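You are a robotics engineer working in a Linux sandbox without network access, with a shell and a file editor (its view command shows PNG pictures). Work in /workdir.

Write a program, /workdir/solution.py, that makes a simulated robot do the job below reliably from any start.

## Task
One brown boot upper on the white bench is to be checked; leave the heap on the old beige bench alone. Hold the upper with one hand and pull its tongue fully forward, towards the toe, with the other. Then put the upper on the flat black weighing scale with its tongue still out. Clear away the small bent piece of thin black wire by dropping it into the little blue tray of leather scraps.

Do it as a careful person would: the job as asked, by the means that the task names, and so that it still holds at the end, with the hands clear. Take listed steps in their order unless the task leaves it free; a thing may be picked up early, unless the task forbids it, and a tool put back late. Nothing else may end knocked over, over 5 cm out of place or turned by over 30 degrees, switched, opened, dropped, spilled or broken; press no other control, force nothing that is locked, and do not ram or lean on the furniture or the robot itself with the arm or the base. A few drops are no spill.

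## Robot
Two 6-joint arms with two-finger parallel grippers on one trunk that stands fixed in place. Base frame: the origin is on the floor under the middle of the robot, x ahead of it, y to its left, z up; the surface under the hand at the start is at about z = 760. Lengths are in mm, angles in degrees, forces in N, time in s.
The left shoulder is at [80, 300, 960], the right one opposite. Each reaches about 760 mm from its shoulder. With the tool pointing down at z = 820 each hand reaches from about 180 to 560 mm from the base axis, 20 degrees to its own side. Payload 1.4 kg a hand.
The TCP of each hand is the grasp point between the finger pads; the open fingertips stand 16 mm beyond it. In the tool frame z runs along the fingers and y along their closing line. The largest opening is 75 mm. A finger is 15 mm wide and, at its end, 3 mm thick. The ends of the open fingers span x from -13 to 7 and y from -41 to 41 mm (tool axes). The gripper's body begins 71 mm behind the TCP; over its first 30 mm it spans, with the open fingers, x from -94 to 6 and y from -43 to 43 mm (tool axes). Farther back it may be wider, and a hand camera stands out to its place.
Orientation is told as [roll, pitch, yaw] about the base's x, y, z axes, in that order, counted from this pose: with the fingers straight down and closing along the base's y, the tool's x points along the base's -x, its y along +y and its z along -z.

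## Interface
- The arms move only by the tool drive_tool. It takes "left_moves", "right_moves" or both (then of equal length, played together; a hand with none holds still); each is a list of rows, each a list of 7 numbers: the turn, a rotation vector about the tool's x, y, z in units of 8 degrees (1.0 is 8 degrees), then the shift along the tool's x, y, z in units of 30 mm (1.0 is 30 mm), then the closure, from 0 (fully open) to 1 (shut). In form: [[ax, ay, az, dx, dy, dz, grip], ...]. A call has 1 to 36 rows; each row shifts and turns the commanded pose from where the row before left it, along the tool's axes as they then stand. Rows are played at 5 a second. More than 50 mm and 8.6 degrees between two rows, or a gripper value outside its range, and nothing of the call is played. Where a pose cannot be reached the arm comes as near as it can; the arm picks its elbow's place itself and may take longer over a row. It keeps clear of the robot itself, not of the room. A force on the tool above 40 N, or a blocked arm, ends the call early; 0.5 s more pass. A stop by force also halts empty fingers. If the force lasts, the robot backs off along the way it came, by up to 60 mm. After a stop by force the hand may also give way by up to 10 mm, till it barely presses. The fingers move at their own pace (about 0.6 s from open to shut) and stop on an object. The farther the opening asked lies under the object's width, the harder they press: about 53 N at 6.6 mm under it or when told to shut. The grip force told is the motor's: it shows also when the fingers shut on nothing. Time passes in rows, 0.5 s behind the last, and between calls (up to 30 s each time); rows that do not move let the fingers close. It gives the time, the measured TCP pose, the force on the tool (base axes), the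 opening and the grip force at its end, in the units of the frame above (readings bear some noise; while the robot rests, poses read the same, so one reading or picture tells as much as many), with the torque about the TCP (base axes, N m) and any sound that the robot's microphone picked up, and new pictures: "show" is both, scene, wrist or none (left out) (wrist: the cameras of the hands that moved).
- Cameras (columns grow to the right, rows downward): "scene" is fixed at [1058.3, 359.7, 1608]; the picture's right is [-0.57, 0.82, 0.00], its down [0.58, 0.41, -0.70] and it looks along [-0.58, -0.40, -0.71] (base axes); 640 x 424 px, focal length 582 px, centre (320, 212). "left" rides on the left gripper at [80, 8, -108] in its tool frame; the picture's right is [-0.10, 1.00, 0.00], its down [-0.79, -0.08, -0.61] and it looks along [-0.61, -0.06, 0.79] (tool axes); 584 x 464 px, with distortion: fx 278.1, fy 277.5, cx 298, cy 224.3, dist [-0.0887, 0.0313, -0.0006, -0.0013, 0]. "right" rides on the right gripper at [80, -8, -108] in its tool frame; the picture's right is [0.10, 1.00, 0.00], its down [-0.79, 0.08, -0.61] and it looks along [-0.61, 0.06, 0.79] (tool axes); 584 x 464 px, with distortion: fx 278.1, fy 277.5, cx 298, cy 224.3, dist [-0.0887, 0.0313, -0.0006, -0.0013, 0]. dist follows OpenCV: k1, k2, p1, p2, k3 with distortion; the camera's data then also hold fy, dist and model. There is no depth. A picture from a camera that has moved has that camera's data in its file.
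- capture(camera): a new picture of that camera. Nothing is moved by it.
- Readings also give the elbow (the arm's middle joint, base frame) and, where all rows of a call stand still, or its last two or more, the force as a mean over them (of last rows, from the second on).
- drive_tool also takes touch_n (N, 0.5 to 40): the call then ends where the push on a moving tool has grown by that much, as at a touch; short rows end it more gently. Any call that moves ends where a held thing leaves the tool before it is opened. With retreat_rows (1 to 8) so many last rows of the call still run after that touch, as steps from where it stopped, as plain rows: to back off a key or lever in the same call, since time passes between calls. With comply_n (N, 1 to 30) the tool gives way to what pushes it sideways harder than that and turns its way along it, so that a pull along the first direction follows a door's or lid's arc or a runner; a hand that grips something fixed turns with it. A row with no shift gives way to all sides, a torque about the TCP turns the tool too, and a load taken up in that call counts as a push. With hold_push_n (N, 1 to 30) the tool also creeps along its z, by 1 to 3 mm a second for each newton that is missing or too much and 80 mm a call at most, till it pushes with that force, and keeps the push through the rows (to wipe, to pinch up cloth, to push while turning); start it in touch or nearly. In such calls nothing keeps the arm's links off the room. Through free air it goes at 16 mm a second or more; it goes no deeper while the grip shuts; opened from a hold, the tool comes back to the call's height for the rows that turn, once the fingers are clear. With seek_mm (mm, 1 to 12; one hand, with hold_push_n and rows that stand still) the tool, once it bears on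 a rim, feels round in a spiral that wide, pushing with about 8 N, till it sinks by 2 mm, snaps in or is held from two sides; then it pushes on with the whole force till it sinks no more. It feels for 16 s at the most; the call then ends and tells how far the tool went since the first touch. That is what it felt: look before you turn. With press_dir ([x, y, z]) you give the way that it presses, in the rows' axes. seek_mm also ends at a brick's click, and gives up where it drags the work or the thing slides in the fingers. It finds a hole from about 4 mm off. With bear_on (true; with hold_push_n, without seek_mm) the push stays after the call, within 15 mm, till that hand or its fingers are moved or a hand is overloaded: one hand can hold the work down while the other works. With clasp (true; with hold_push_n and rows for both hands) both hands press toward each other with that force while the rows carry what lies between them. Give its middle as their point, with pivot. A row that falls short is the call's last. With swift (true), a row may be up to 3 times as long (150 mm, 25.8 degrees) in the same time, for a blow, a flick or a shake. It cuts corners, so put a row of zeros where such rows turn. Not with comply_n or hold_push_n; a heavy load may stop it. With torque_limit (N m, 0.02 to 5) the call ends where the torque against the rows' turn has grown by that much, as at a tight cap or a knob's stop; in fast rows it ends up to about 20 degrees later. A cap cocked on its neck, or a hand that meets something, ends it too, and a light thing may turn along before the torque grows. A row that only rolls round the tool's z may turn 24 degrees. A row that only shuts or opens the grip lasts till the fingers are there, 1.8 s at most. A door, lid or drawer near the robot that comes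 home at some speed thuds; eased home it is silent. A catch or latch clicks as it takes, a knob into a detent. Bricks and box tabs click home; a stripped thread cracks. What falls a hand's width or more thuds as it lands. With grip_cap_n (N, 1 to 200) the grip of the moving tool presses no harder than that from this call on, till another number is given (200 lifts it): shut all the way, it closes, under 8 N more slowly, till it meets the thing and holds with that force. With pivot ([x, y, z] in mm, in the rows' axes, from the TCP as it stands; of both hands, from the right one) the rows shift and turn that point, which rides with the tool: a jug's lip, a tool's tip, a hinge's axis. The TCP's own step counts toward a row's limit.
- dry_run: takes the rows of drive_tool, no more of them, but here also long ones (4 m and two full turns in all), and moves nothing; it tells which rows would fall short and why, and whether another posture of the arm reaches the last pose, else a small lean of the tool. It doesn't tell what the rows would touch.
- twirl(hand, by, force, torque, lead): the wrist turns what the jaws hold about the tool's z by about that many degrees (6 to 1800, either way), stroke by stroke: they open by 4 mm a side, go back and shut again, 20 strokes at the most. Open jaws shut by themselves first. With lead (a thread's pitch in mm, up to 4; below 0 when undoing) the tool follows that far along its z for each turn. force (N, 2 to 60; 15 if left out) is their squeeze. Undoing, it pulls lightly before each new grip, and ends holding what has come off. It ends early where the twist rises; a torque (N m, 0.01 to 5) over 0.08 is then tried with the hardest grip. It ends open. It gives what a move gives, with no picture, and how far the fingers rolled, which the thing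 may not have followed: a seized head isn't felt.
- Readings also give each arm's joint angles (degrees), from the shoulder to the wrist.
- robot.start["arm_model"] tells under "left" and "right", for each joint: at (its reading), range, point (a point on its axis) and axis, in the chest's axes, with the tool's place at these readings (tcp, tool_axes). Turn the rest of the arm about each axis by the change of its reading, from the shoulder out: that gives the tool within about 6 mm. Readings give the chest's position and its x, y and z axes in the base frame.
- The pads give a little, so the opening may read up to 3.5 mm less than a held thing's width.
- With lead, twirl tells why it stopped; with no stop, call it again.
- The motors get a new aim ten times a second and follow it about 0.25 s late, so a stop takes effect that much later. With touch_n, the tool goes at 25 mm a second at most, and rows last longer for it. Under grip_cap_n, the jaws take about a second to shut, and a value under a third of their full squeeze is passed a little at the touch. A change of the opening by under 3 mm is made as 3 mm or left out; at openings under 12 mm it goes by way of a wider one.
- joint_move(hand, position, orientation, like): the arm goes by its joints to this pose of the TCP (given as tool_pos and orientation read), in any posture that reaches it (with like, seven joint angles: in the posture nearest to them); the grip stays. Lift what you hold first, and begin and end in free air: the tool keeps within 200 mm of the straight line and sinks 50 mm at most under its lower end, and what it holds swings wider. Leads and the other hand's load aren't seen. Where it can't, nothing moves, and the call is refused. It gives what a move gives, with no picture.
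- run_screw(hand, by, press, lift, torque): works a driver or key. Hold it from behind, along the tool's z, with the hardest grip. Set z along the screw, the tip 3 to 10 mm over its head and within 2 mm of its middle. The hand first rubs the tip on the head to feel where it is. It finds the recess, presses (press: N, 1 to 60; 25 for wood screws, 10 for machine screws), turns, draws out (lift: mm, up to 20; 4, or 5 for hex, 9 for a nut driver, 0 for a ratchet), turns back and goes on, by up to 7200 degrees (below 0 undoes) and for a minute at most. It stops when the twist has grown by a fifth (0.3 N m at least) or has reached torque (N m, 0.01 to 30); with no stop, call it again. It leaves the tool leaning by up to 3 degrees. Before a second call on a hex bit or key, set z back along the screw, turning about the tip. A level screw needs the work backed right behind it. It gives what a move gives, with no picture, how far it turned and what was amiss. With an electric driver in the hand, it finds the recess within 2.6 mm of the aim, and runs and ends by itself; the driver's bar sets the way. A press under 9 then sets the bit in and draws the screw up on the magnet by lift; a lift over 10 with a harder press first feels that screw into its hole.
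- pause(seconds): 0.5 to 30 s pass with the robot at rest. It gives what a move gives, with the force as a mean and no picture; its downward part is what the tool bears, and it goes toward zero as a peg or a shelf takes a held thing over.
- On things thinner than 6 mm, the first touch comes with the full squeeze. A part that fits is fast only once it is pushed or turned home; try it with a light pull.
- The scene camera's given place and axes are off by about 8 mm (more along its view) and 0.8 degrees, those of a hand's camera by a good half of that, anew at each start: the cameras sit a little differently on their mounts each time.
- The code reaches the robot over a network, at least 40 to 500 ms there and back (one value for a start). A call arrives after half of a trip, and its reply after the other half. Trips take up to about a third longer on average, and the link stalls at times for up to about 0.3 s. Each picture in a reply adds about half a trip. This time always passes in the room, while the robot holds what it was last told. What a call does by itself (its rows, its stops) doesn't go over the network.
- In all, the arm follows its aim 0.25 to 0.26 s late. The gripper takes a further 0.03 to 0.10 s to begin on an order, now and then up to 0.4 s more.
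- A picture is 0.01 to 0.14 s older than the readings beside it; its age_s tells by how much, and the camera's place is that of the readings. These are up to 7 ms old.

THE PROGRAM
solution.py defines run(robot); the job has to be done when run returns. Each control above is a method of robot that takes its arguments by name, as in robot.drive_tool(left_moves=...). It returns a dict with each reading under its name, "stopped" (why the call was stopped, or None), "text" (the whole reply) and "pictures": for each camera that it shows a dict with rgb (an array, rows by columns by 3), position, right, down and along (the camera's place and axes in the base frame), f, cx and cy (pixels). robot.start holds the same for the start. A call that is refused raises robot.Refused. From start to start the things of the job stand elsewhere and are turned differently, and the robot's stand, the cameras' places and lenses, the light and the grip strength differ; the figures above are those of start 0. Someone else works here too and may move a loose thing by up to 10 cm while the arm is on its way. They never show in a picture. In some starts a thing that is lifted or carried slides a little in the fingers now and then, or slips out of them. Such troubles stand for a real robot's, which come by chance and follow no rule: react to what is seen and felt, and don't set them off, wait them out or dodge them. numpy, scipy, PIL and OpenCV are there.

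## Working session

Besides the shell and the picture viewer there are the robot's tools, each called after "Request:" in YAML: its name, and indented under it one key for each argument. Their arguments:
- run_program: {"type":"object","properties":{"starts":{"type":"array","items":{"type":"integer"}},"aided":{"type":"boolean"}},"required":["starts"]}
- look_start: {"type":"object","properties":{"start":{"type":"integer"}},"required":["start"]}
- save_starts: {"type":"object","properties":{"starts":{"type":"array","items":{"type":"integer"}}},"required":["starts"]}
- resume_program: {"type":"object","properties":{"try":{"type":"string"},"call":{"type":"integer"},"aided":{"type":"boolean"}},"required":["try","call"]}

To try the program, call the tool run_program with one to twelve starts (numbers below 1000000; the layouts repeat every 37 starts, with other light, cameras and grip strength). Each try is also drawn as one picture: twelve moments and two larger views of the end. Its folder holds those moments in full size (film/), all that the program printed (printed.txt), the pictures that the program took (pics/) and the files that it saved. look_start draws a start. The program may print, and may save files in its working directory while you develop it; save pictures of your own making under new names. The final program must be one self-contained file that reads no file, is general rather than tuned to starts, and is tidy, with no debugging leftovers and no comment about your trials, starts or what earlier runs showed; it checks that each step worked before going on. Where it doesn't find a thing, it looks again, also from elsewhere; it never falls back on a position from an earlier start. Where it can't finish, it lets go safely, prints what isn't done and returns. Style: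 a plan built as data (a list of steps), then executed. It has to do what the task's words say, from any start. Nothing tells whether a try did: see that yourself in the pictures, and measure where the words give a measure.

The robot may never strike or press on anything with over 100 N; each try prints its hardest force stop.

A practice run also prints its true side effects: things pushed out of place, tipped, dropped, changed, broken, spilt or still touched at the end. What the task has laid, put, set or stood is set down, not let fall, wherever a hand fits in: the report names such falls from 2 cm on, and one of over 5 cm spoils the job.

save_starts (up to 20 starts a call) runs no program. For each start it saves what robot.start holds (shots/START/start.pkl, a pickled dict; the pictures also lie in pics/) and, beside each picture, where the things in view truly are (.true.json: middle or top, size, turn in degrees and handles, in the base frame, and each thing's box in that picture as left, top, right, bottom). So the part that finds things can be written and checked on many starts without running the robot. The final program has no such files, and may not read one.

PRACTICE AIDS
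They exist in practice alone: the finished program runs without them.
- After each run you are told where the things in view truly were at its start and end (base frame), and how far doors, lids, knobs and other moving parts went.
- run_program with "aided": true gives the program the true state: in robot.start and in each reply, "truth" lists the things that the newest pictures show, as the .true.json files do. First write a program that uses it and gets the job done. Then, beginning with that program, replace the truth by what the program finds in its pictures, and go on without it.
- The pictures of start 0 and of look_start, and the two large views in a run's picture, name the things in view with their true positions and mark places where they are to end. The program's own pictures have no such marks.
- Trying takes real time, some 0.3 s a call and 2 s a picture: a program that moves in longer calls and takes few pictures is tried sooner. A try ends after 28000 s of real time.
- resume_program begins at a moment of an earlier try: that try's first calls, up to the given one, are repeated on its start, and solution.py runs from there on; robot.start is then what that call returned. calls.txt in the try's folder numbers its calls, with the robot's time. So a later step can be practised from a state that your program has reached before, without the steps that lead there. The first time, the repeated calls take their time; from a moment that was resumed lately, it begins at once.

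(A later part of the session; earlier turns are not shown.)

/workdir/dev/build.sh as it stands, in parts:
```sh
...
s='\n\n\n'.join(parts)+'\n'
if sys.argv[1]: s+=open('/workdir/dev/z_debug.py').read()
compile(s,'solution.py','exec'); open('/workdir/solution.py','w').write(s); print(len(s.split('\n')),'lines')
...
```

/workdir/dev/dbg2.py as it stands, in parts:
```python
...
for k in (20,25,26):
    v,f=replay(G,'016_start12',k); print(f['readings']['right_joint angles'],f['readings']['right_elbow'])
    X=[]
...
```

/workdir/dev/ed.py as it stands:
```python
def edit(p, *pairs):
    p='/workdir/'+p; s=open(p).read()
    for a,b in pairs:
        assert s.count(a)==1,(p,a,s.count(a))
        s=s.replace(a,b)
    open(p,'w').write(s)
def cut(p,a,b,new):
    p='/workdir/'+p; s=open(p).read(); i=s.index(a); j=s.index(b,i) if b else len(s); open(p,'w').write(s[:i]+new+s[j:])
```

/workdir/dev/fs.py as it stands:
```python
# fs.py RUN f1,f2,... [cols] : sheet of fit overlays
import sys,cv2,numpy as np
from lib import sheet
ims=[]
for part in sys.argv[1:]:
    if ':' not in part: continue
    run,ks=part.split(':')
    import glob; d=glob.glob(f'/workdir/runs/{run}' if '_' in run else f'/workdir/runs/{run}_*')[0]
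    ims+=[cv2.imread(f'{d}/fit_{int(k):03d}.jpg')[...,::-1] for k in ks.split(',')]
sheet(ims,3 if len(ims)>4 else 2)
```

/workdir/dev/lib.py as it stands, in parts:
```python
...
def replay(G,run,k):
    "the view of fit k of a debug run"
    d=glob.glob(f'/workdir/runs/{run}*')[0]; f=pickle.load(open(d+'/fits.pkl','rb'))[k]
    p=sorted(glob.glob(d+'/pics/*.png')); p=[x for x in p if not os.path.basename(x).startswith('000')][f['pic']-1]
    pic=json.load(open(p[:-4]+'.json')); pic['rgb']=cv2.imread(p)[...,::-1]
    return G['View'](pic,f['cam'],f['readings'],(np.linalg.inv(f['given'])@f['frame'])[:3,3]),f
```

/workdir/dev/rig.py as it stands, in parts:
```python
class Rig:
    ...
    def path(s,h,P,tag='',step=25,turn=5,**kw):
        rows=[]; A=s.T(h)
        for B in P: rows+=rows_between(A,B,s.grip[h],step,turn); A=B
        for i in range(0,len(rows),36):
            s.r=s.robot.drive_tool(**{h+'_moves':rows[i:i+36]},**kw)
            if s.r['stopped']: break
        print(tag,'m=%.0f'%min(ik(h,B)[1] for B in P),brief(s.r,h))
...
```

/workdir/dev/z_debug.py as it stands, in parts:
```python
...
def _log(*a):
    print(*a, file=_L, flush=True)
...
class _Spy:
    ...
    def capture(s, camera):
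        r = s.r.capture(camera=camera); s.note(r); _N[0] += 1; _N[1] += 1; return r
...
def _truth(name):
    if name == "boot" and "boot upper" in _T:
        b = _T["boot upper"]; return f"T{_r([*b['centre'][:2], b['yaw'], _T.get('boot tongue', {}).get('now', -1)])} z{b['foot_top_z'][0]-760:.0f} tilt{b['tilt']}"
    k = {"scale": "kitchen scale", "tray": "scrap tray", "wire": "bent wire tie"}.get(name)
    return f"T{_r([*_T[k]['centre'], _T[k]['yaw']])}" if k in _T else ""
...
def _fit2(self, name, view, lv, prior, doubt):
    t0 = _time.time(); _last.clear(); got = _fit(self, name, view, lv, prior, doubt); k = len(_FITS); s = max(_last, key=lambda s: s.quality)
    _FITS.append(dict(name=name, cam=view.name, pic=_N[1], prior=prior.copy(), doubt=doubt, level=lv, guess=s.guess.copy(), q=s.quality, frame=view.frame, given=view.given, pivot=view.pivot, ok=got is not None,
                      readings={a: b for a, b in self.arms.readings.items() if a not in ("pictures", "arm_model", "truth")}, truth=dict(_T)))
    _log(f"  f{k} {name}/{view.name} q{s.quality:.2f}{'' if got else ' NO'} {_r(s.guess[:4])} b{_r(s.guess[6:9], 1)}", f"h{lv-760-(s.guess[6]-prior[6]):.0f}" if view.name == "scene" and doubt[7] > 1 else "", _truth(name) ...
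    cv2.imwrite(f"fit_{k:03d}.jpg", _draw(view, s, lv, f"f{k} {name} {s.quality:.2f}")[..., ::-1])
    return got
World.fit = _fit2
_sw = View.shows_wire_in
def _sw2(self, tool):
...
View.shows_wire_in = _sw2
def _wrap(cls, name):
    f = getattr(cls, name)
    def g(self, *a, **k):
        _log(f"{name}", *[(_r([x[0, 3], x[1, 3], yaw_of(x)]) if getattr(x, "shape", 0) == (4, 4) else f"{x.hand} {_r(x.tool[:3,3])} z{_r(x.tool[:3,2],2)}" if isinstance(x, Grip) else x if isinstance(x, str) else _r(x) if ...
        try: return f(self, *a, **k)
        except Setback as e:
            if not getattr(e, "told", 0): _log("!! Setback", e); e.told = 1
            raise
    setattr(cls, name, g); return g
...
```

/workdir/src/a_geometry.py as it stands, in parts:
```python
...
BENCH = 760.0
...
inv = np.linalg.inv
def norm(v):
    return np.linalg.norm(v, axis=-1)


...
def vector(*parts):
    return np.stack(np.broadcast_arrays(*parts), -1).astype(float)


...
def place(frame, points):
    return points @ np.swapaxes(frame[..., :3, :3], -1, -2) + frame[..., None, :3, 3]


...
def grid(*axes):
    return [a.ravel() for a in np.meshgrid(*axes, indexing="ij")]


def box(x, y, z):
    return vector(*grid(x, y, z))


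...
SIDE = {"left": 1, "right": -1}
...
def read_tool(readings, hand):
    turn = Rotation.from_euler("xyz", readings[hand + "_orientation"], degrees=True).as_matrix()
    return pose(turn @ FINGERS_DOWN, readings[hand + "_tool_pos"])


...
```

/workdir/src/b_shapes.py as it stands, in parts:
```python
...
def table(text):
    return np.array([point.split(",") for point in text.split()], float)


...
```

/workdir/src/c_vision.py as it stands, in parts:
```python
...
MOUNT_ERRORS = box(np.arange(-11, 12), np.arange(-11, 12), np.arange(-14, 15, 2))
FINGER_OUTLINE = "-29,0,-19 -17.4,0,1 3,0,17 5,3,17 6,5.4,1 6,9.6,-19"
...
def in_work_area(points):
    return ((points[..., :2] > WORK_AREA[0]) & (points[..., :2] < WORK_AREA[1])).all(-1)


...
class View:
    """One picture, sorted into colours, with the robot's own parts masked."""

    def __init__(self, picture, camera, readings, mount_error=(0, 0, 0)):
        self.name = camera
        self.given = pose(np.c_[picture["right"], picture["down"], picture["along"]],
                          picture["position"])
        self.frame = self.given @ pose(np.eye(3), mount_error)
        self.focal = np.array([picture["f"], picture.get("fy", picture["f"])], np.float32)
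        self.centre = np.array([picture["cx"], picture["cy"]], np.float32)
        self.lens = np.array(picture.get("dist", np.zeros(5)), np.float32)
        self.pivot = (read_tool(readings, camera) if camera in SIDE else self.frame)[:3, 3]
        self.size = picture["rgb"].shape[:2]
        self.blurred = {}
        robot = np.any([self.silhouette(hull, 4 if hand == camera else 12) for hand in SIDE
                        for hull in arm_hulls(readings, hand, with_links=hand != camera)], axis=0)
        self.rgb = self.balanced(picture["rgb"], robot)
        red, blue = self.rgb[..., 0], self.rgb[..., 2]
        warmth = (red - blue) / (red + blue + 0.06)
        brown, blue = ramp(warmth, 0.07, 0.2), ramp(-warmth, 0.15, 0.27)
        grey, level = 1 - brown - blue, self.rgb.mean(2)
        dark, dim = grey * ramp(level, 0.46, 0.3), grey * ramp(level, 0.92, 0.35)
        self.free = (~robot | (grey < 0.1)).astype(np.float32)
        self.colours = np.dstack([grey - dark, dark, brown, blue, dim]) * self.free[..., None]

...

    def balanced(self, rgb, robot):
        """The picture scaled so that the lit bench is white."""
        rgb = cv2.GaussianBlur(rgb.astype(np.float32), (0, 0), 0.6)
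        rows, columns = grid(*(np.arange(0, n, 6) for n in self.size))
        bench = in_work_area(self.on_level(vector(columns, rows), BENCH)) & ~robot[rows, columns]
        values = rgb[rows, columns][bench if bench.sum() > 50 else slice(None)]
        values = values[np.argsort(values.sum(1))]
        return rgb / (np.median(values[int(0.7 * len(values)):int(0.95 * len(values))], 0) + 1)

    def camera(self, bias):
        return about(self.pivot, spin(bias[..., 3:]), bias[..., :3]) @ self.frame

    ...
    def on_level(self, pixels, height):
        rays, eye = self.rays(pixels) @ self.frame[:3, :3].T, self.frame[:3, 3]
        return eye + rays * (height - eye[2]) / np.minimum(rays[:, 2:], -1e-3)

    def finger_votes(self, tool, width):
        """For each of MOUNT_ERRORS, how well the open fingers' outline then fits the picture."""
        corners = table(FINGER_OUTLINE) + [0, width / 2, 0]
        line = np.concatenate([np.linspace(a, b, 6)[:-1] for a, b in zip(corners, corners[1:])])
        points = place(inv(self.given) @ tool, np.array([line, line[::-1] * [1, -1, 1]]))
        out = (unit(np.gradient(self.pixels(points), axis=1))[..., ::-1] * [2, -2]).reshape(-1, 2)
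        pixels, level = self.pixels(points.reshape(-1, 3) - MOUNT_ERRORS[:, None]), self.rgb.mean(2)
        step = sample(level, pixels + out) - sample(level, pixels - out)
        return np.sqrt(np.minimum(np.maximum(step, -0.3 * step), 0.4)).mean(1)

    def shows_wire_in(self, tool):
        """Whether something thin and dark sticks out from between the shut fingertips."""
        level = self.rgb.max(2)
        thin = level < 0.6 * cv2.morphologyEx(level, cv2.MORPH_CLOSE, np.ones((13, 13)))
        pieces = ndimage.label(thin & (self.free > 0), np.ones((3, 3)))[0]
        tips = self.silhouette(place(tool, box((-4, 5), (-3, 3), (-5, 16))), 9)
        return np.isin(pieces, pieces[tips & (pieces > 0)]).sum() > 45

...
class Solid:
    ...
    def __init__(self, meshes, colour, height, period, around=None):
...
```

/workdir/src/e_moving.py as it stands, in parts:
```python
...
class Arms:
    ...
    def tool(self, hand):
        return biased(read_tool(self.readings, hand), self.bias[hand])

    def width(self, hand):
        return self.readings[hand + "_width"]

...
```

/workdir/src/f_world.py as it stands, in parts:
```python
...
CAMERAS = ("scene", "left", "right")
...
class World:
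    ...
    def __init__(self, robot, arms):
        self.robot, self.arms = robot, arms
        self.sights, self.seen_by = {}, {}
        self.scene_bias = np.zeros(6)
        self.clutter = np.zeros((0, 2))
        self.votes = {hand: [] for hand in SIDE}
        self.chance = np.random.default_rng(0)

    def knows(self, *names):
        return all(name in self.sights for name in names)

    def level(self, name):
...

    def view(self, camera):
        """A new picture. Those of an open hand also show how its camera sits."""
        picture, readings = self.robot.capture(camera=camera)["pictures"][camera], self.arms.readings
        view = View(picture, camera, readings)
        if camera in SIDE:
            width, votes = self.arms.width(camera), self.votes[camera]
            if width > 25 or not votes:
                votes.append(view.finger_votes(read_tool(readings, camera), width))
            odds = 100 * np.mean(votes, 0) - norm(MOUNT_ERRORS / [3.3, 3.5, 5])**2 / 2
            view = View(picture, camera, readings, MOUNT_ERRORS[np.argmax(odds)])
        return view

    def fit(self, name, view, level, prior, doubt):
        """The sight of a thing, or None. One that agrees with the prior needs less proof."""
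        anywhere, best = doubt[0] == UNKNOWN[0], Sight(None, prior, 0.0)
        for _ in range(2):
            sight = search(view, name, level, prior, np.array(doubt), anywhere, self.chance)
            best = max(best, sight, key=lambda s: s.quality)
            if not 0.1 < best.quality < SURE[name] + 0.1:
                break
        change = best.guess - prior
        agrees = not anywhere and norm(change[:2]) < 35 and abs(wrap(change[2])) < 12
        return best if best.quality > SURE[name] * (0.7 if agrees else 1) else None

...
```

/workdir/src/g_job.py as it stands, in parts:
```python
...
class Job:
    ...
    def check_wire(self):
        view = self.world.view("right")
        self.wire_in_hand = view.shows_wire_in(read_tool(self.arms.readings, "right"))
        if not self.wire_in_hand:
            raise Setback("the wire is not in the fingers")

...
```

```bash
cd /workdir; head -75 runs/017_start0/log.txt | cut -c1-140; grep -E "right.*NO|wire in" runs/017_start0/log.txt | cut -c1-140
```

```text
survey
  f0 boot/scene q0.82 [666 -53 11 -0] b[-6.4 0.0 -0.0]  T[667 -35 11 -0] z0 tilt0 
  f1 scale/scene q0.64 [470 191 180 0] b[-6.4 0.0 -0.0]  T[472 210 769 -90] 
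  f2 tray/scene q0.78 [754 -282 109 0] b[-6.4 -0.0 -0.0]  T[757 -260 777 109] 
  f3 wire/scene q0.99 [484 -234 -94 -1] b[-6.4 0.0 -0.0]  T[483 -210 774 -95] 
   c2 t7 n8 r[252 -125 1034][0 -0 0] F[0 1 -3] w75.0 m0   
   c3 t11 n15 r[280 -341 1014][0 -10 -0] F[1 -1 2] w75.0 m13   
   c4 t13 n8 l[280 340 1010][0 -10 0] F[4 1 4] w75.0 m14   
   c5 t14 n1 l[280 340 1010][0 -10 -0] F[2 -0 1] w75.0 m14   
fetch_upper
take_upper right [-72 32 115] z[0.76 0.13 -0.63]
   c7 t19 n16 r[510 -66 979][10 -50 9] F[5 1 2] w75.0 m43   
   c8 t19 n1 r[510 -65 977][10 -50 8] F[0 -0 1] w75.0 m44   
   c9 t21 n3 r[510 -65 977][9 -51 9] F[-1 -1 1] w40.0 m44 {'grip_cap_n': 200}  
  f4 boot/right q0.66 [671 -19 13 3] b[-9.2 1.6 2.2]  T[667 -35 11 -0] z0 tilt0 [1 -2 -0]
  f5 boot/scene q0.82 [666 -53 11 -0] b[-6.4 0.0 -0.0]  T[667 -35 11 -0] z0 tilt0 
   c12 t24 n5 r[536 -30 926][7 -51 13] F[-9 -4 0] w40.0 m40   
   c13 t25 n1 r[541 -27 933][6 -52 14] F[-5 -4 -2] w40.0 m38   
  f6 boot/right q0.57 [667 -20 13 1] b[-9.5 1.9 3.5]  T[667 -35 11 -0] z0 tilt0 [1 -2 0]
   c15 t28 n5 r[587 -4 884][5 -53 14] F[-6 -4 1] w40.0 m28   
  f7 boot/right q0.48 [665 -25 13 1] b[-11.0 2.0 4.2]  T[667 -35 11 -0] z0 tilt0 
shut_on boot right
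   c17 t31 n3 r[588 -3 886][5 -53 14] F[-1 -1 1] w8.3 m27 {'grip_cap_n': 200}  
  f8 boot/scene q0.81 [670 -12 11 1] b[-11.9 0.5 0.7] h4 T[665 -29 10 -0] z0 tilt0 
carry_upper [500 -60 -30]
   c19 t34 n2 r[585 -5 892][5 -51 15] F[-3 -1 -3] w8.3 m25   
  f9 boot/scene q0.82 [665 -14 11 1] b[-6.4 1.5 -1.3] h8 T[660 -31 10 -0] z-3 tilt2 
   c21 t36 n2 r[586 -7 895][5 -50 14] F[-4 -2 -4] w8.3 m25   
  f10 boot/scene q0.82 [664 -15 11 1] b[-4.4 1.3 -2.0] h9 T[659 -32 11 -0] z-3 tilt3 
   c23 t37 n1 r[589 -7 904][6 -52 14] F[4 3 -2] w8.3 m25   
   c24 t39 n4 r[557 -7 910][9 -54 2] F[5 4 -2] w8.3 m34   
  f11 boot/scene q0.82 [638 -28 1 1] b[-6.3 -0.2 0.8] h28 T[632 -46 0 -0] z20 tilt1 
   c26 t42 n5 r[519 -1 913][11 -54 -10] F[5 3 -4] w8.3 m39   
  f12 boot/scene q0.83 [596 -35 -10 1] b[-9.6 -0.3 1.8] h33 T[590 -53 -10 -0] z22 tilt2 
   c28 t44 n5 r[478 0 908][12 -52 -22] F[1 -1 -3] w8.3 m41   
  f13 boot/scene q0.84 [548 -46 -20 1] b[-10.2 -0.5 1.4] h29 T[541 -64 -21 -0] z19 tilt2 
   c30 t47 n4 r[440 -3 903][12 -51 -31] F[-2 -5 -4] w8.3 m40   
  f14 boot/scene q0.86 [499 -60 -30 1] b[-10.0 -0.2 0.9] h26 T[492 -78 -31 -0] z17 tilt1 
   c32 t49 n2 r[442 -3 905][13 -51 -33] F[-3 -4 -1] w8.3 m40   
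   c33 t50 n2 r[441 -2 895][11 -50 -31] F[-1 -1 -1] w8.3 m40   
   c34 t52 n8 r[444 -0 884][12 -51 -32] F[-1 1 2] w8.3 m41 {'hold_push_n': 3}  
  f15 boot/scene q0.85 [502 -55 -30 1] b[-8.4 -0.3 0.7] h9 T[495 -73 -31 -0] z0 tilt1 
let_go
   c36 t54 n3 r[447 1 885][13 -51 -33] F[-1 -1 2] w40.2 m41 {'grip_cap_n': 200}  
   c37 t57 n10 r[368 20 973][11 -51 -31] F[1 -1 -2] w40.2 m31   
   c38 t61 n16 r[279 -340 1024][-2 -15 0] F[4 1 3] w40.2 m15   
   c39 t62 n1 r[279 -340 1023][-2 -15 0] F[-0 -0 1] w40.2 m15   
  f16 boot/scene q0.85 [499 -59 -31 -0] b[-6.4 0.0 -0.0]  T[496 -73 -31 -0] z0 tilt0 
hold_upper
take_upper left [-72 32 115] z[0.84 0.13 -0.52]
   c41 t68 n16 l[366 39 981][11 -59 -35] F[2 -0 3] w75.0 m47   
   c42 t68 n1 l[367 40 976][12 -58 -35] F[-1 -1 2] w75.0 m47   
   c43 t70 n3 l[366 40 976][12 -58 -35] F[-0 1 1] w40.0 m47 {'grip_cap_n': 200}  
  f17 boot/left q0.68 [502 -66 -28 2] b[-0.8 3.0 -2.2]  T[496 -73 -31 -0] z0 tilt0 [-0 -5 -2]
  f18 boot/scene q0.85 [499 -59 -30 -0] b[-6.4 0.0 -0.0]  T[496 -73 -31 -0] z0 tilt0 
   c46 t74 n5 l[390 21 910][6 -56 -27] F[-5 4 1] w40.0 m46   
   c47 t74 n1 l[394 17 914][4 -58 -26] F[-3 4 -0] w40.0 m46   
  f19 boot/left q0.62 [500 -66 -28 0] b[-0.3 3.7 -1.5]  T[496 -73 -31 -0] z0 tilt0 [0 -5 -2]
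   c49 t77 n5 l[450 -7 877][3 -59 -25] F[-6 5 1] w40.0 m56   
   c50 t78 n1 l[452 -5 877][3 -59 -25] F[-1 2 2] w40.0 m56   
  f20 boot/left q0.45 [501 -71 -28 -1] b[0.9 5.2 -0.5]  T[496 -73 -31 -0] z0 tilt0 
   c52 t80 n1 l[455 -10 878][2 -61 -24] F[1 -1 5] w40.0 m55   
   c53 t81 n1 l[453 -10 875][2 -60 -24] F[-2 2 3] w40.0 m55   
  f21 boot/left q0.41 [499 -73 -27 1] b[1.0 4.9 -0.7]  T[496 -73 -31 -0] z0 tilt0 
shut_on boot left
   c55 t84 n3 l[453 -10 875][3 -60 -25] F[-0 -0 2] w8.5 m55 {'grip_cap_n': 200}  
  f22 boot/scene q0.88 [506 -62 -31 1] b[-9.8 1.2 0.1] h5 T[497 -71 -31 -0] z0 tilt1 
pull_tongue
   c57 t90 n16 r[419 -150 986][-18 -79 61] F[1 -1 2] w40.2 m25   
   c58 t91 n1 r[416 -148 985][-17 -79 61] F[1 -1 2] w40.2 m25   
   c59 t92 n3 r[415 -147 985][-16 -79 61] F[-0 -0 2] w60.2 m25 {'grip_cap_n': 200}  
  f23 boot/right q0.63 [496 -72 -32 -1] b[-13.9 2.7 4.1]  T[497 -71 -31 -0] z0 tilt1 
   c61 t94 n4 r[424 -131 941][-30 -78 72] F[1 -1 2] w60.2 m21   
  f24 boot/right q0.37 [503 -55 -29 -1] b[-14.8 2.5 4.2]  T[497 -71 -31 -0] z0 tilt1 
   c63 t98 n2 r[436 -117 940][-28 -78 74] F[-3 -2 1] w60.2 m25   
  f25 boot/right q0.22 NO [498 -61 -32 0] b[-14.7 2.7 5.0]  T[496 -71 -31 -0] z0 tilt1 
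  f37 boot/right q0.20 NO [490 -63 -38 -8] b[-16.3 3.6 6.8]  T[498 -69 -31 -0] z0 tilt1 
  f49 boot/right q0.06 NO [501 -49 -30 -1] b[-15.9 2.6 4.3]  T[498 -69 -33 -0] z0 tilt1 
  wire in hand True pic 49 T[490 -207 873 -108]
  wire in hand True pic 54 T[757 -249 822 163]
  f61 wire/right q0.58 NO [916 356 195 -17] b[-15.9 1.2 -3.2]  T[761 -255 777 166] 
```

```bash
cd /workdir/dev; python fs.py 017_start0:23,24,25,49
```

```text
(no output)
```

View /workdir/viz/a.png

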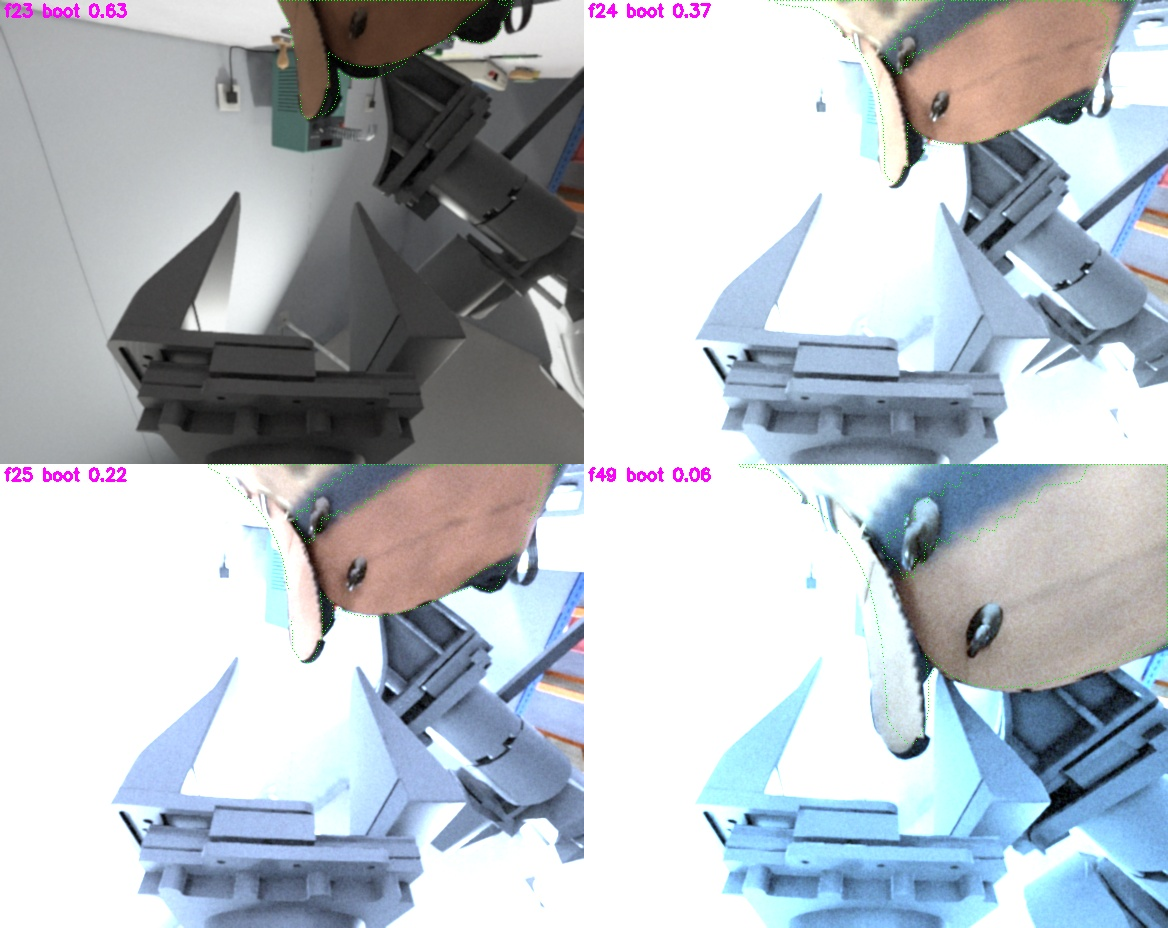

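```bash
cd /workdir/dev; python - <<'EOF'
from lib import *
for run in ('017_start0','016_start12'):
  for cam in ('left','right'):
    o=[]
    for p in sorted(glob.glob(f'/workdir/runs/{run}/pics/*_{cam}.png'))[:16]:
        im=cv2.imread(p)[...,::-1].astype(float); g=im.reshape(-1,3); s=g.sum(1); t=g[s>=np.percentile(s,93)]
        o.append(f"{os.path.basename(p)[:3]}:{np.median(t,0).astype(int)}p{im[400:450,250:350].mean():.0f}m{im.mean():.0f}".replace(' ',','))
    print(run,cam,*o)
EOF
```

```text
017_start0 left 000:[250,245,245]p46m156 051:[233,234,237]p23m124 055:[228,229,231]p23m119 059:[220,216,218]p27m105 062:[227,225,228]p28m107 091:[234,237,239]p22m123 094:[234,235,238]p24m122 096:[237,233,234]p30m114 099:[226,224,225]p28m106 126:[216,218,220]p18m113 129:[226,227,230]p23m118 134:[223,220,222]p28m106 138:[226,223,225]p28m107
017_start0 right 000:[191,189,190]p34m98 013:[194,192,193]p18m98 017:[210,208,209]p24m103 020:[209,206,208]p27m94 070:[217,216,217]p17m100 072:[239,238,240]p22m108 075:[229,229,230]p21m102 105:[219,218,220]p17m100 108:[222,222,223]p20m100 110:[213,215,217]p21m94 144:[221,220,222]p18m102 146:[203,203,204]p17m90 150:[232,232,233]p25m92 164:[187,185,186]p13m101 167:[205,203,204]p16m119 169:[189,187,188]p15m109
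016_start12 left 000:[214,212,214]p33m116 002:[210,208,210]p32m114 009:[226,224,227]p15m110 017:[254,254,254]p22m122 020:[242,240,242]p29m98 033:[239,237,240]p15m118 036:[253,253,254]p21m120 041:[232,230,233]p27m93 051:[231,229,232]p16m114 055:[248,246,249]p21m117 059:[233,231,233]p26m95
016_start12 right 000:[247,216,205]p35m128 069:[237,207,197]p43m118 071:[249,218,206]p47m131 075:[255,231,219]p50m138 079:[232,203,193]p43m124 086:[250,219,207]p47m138 090:[223,195,186]p31m109 093:[236,206,196]p35m115 111:[249,218,207]p38m118 113:[248,217,206]p37m117 123:[255,229,217]p42m121
```

```bash
cd /workdir/dev; python - <<'EOF'
from ed import *
edit('src/c_vision.py',("def __init__(self, picture, camera, readings, mount_error=(0, 0, 0)):","def __init__(self, picture, camera, readings, white=None, mount_error=(0, 0, 0)):"),
('''        self.rgb = self.balanced(picture["rgb"], robot)
''','''        self.white = self.bench_colour(picture["rgb"], robot) if white is None else white
        self.rgb = cv2.GaussianBlur(picture["rgb"].astype(np.float32), (0, 0), 0.6) / self.white
'''))
cut('src/c_vision.py','    def balanced','    def camera(','''    def bench_colour(self, rgb, robot):
        """The colour of the lit bench, in a picture that shows much of it."""
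        rows, columns = grid(*(np.arange(0, n, 6) for n in self.size))
        bench = in_work_area(self.on_level(vector(columns, rows), BENCH)) & ~robot[rows, columns]
        values = rgb[rows, columns][bench if bench.sum() > 50 else slice(None)].astype(np.float32)
        values = values[np.argsort(values.sum(1))]
        return np.median(values[int(0.7 * len(values)):int(0.95 * len(values))], 0) + 1

''')
edit('src/f_world.py',('''        self.votes = {hand: [] for hand in SIDE}
        self.chance = np.random.default_rng(0)
''','''        self.chance = np.random.default_rng(0)
        first = {name: View(robot.start["pictures"][name], name, robot.start) for name in CAMERAS}
        self.whites = {name: view.white for name, view in first.items()}
        self.votes = {hand: [first[hand].finger_votes()] for hand in SIDE}
'''))
cut('src/f_world.py','    def view(','    def fit(','''    def view(self, camera):
        """A new picture. Those of an open hand also show how its camera sits."""
        picture, mount_error = self.robot.capture(camera=camera)["pictures"][camera], (0, 0, 0)
        if camera in SIDE:
            odds = 100 * np.mean(self.votes[camera], 0) - norm(MOUNT_ERRORS / [3.3, 3.5, 5])**2 / 2
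            mount_error = MOUNT_ERRORS[np.argmax(odds)]
        view = View(picture, camera, self.arms.readings, self.whites[camera], mount_error)
        if camera in SIDE and self.arms.width(camera) > 25:
            self.votes[camera].append(view.finger_votes())
        return view

''')
edit('src/c_vision.py',('''        self.pivot = (read_tool(readings, camera) if camera in SIDE else self.frame)[:3, 3]
''','''        self.tool = read_tool(readings, camera) if camera in SIDE else self.frame
        self.width, self.pivot = readings.get(camera + "_width"), self.tool[:3, 3]
'''),("def finger_votes(self, tool, width):","def finger_votes(self):"),("table(FINGER_OUTLINE) + [0, width / 2, 0]","table(FINGER_OUTLINE) + [0, self.width / 2, 0]"),
("place(inv(self.given) @ tool, np.array","place(inv(self.given) @ self.tool, np.array"),("def shows_wire_in(self, tool):","def shows_held_wire(self):"),("place(tool, box((-4, 5), (-3, 3), (-5, 16)))","place(self.tool, box((-4, 5), (-3, 3), (-5, 16)))"))
edit('src/g_job.py',('''        view = self.world.view("right")
        self.wire_in_hand = view.shows_wire_in(read_tool(self.arms.readings, "right"))
''','''        self.wire_in_hand = self.world.view("right").shows_held_wire()
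'''))
cut('dev/z_debug.py','_sw = View','def _wrap','''_sw = View.shows_held_wire
def _sw2(self):
    r = _sw(self); _log("  wire in hand", r, "pic", _N[1], _truth("wire")); return r
View.shows_held_wire = _sw2
''')
edit('dev/z_debug.py',('pivot=view.pivot,','pivot=view.pivot, white=view.white,'))
edit('dev/lib.py',("f['readings'],(np.linalg.inv(f['given'])@f['frame'])[:3,3]),f","f['readings'],f.get('white'),(np.linalg.inv(f['given'])@f['frame'])[:3,3]),f"))
EOF
./build.sh debug
```

```text
1546 lines
```

Request:
run_program:
  starts: [12,3]
  aided: true

```text
start 12: the program crashed; ended at 248 s after 136 calls; force stops 0; side effects: none; picture: runs/018_start12/film.png
truly, at the start (base frame, mm): boot upper middle [494.0, 14.0, 827.0], turned 5.0 degrees; boot tongue middle [497.0, 13.0, 869.0], turned to -0.0 degrees (shut 0.0, open 75.0); kitchen scale pan top [418.0, 246.0, 778.0], turned -90.0 degrees; bent wire tie middle [410.0, -160.0, 774.0], turned -58.0 degrees; scrap tray middle [551.0, -189.0, 777.0], turned -175.0 degrees; kitchen scale tare button middle [314.0, 191.0, 779.0], slid to -0.0 (shut 0.0, open 2.0); strip of arrow stickers middle [263.0, -245.0, 764.0], its own corners [[248.0, -156.0, 760.0], [232.0, -330.0, 760.0], [275.0, -334.0, 771.0], [291.0, -160.0, 771.0]], 89% lying open; kitchen scale middle [400.0, 246.0, 769.0], turned -90.0 degrees; long white string middle [369.0, -386.0, 761.0]; leather offcut middle [541.0, -178.0, 765.0], turned -174.0 degrees; leather offcut middle [546.0, -154.0, 765.0], turned -175.0 degrees; leather offcut middle [551.0, -201.0, 765.0], turned 176.0 degrees; leather offcut middle [546.0, -226.0, 765.0], turned -167.0 degrees; zero key middle [560.0, 333.0, 816.0], slid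 to -0.0 (shut 0.0, open 6.0)
truly, at the end (base frame, mm): boot upper middle [339.0, 238.0, 846.0], turned -19.0 degrees; boot tongue middle [410.0, 213.0, 890.0], turned to 75.0 degrees (shut 0.0, open 75.0); bent wire tie middle [410.0, -160.0, 774.0], turned -58.0 degrees; scrap tray middle [551.0, -189.0, 777.0], turned -175.0 degrees; kitchen scale middle [400.0, 246.0, 769.0], turned -90.0 degrees; strip of arrow stickers middle [263.0, -245.0, 764.0], its own corners [[248.0, -156.0, 760.0], [232.0, -330.0, 760.0], [275.0, -334.0, 771.0], [291.0, -160.0, 771.0]], 89% lying open; long white string middle [369.0, -386.0, 761.0]; zero key middle [560.0, 333.0, 816.0], slid to -0.0 (shut 0.0, open 6.0); count key middle [560.0, 365.0, 816.0], slid to -0.0 (shut 0.0, open 6.0); mobile phone middle [344.0, -590.0, 765.0], turned -88.0 degrees; leather offcut middle [546.0, -226.0, 765.0], turned -167.0 degrees; leather offcut middle [551.0, -201.0, 765.0], turned 176.0 degrees; leather offcut middle [541.0, -178.0, 765.0], turned -174.0 degrees; leather offcut middle [546.0, -154.0, 765.0], turned -175.0 degrees
truly, parts that move: boot tongue turns from 0 (shut) to 75 (open) degrees: -0 at the start, -0 to 75 on the way, 75 at the end; kitchen scale tare button slides from 0 (shut) to 2 (open) mm: -0 at the start, -0 to -0 on the way, -0 at the end; zero key slides from 0 (shut) to 6 (open) mm: -0 at the start, -0 to -0 on the way, -0 at the end; count key slides from 0 (shut) to 6 (open) mm: -0 at the start, -0 to -0 on the way, -0 at the end
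Setback in 'put the upper on the scale': the check fails.
While the left hand was taken away, a hand did not get to its place.
Traceback (most recent call last):
  File "solution.py", line 1465, in carry_out
    raise Setback("the check fails")
<run_path>.Setback: the check fails

During handling of the above exception, another exception occurred:

Traceback (most recent call last):
  File "solution.py", line 1543, in run
    try: _run(_Spy(robot))
         ~~~~^^^^^^^^^^^^^
  File "solution.py", line 1475, in run
    undone = [step.title for steps in PLAN for step in carry_out(job, steps)]
                                                       ~~~~~~~~~^^^^^^^^^^^^
  File "solution.py", line 1469, in carry_out
    job.recover()
    ~~~~~~~~~~~^^
  File "solution.py", line 1534, in g
    try: return f(self, *a, **k)
                ~^^^^^^^^^^^^^^^
  File "solution.py", line 1435, in recover
    self.world.find(["boot", "tray"] + ["wire"] * (not self.wire_in_hand))
    ~~~~~~~~~~~~~~~^^^^^^^^^^^^^^^^^^^^^^^^^^^^^^^^^^^^^^^^^^^^^^^^^^^^^^^
  File "solution.py", line 1132, in find
    self.arms.park("right", "left")
    ~~~~~~~~~~~~~~^^^^^^^^^^^^^^^^^
  File "solution.py", line 997, in park
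    self.travel(hand, PARKED[hand])
    ~~~~~~~~~~~^^^^^^^^^^^^^^^^^^^^
  File "solution.py", line 972, in travel
    self.settle({hand: goal}, within=8)
    ~~~~~~~~~~~^^^^^^^^^^^^^^^^^^^^^^^^
  File "solution.py", line 960, in settle
    raise Setback("a hand did not get to its place")
<run_path>.Setback: a hand did not get to its place

start 3: the program ran to its end; ended at 260 s after 131 calls; force stops 0; side effects: none; picture: runs/018_start3/film.png
truly, at the start (base frame, mm): boot upper middle [724.0, -94.0, 827.0], turned -175.0 degrees; boot tongue middle [721.0, -93.0, 869.0], turned to -0.0 degrees (shut 0.0, open 75.0); kitchen scale pan top [584.0, 160.0, 778.0], turned -90.0 degrees; bent wire tie middle [631.0, -216.0, 774.0], turned 141.0 degrees; scrap tray middle [782.0, -279.0, 777.0], turned 49.0 degrees; count key middle [610.0, 315.0, 816.0], slid to -0.0 (shut 0.0, open 6.0); zero key middle [610.0, 283.0, 816.0], slid to -0.0 (shut 0.0, open 6.0); kitchen scale tare button middle [480.0, 105.0, 779.0], slid to -0.0 (shut 0.0, open 2.0); kitchen scale middle [566.0, 160.0, 769.0], turned -90.0 degrees; strip of arrow stickers middle [313.0, -295.0, 764.0], its own corners [[298.0, -206.0, 760.0], [282.0, -380.0, 760.0], [325.0, -384.0, 771.0], [341.0, -210.0, 771.0]], 89% lying open
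truly, at the end (base frame, mm): boot upper middle [765.0, -107.0, 827.0], turned 168.0 degrees; boot tongue middle [762.0, -105.0, 869.0], turned to -0.0 degrees (shut 0.0, open 75.0); kitchen scale pan top [584.0, 160.0, 778.0], turned -90.0 degrees; bent wire tie middle [803.0, -293.0, 777.0], turned -178.0 degrees; scrap tray middle [782.0, -279.0, 777.0], turned 49.0 degrees; strip of arrow stickers middle [313.0, -295.0, 764.0], its own corners [[298.0, -206.0, 760.0], [282.0, -380.0, 760.0], [325.0, -384.0, 771.0], [341.0, -210.0, 771.0]], 89% lying open; long white string middle [419.0, -436.0, 761.0]; count key middle [610.0, 315.0, 816.0], slid to -0.0 (shut 0.0, open 6.0); kitchen scale tare button middle [480.0, 105.0, 779.0], slid to -0.0 (shut 0.0, open 2.0); zero key middle [610.0, 283.0, 816.0], slid to -0.0 (shut 0.0, open 6.0); mobile phone middle [394.0, -641.0, 765.0], turned -88.0 degrees; kitchen scale middle [566.0, 160.0, 769.0], turned -90.0 degrees
truly, parts that move: boot tongue turns from 0 (shut) to 75 (open) degrees: -0 at the start, -0 to -0 on the way, -0 at the end; count key slides from 0 (shut) to 6 (open) mm: -0 at the start, -0 to -0 on the way, -0 at the end; zero key slides from 0 (shut) to 6 (open) mm: -0 at the start, -0 to -0 on the way, -0 at the end; kitchen scale tare button slides from 0 (shut) to 2 (open) mm: -0 at the start, -0 to -0 on the way, -0 at the end
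Setback in 'bring the upper within the left hand's reach': the upper is out of reach.
Setback in 'bring the upper within the left hand's reach': the upper is out of reach.
Setback in 'bring the upper within the left hand's reach': the upper is out of reach.
Not done: bring the upper within the left hand's reach; hold the upper; stand it where the right hand reaches the tongue; pull the tongue fully forward; put the upper on the scale; leave it there with its tongue out.
```

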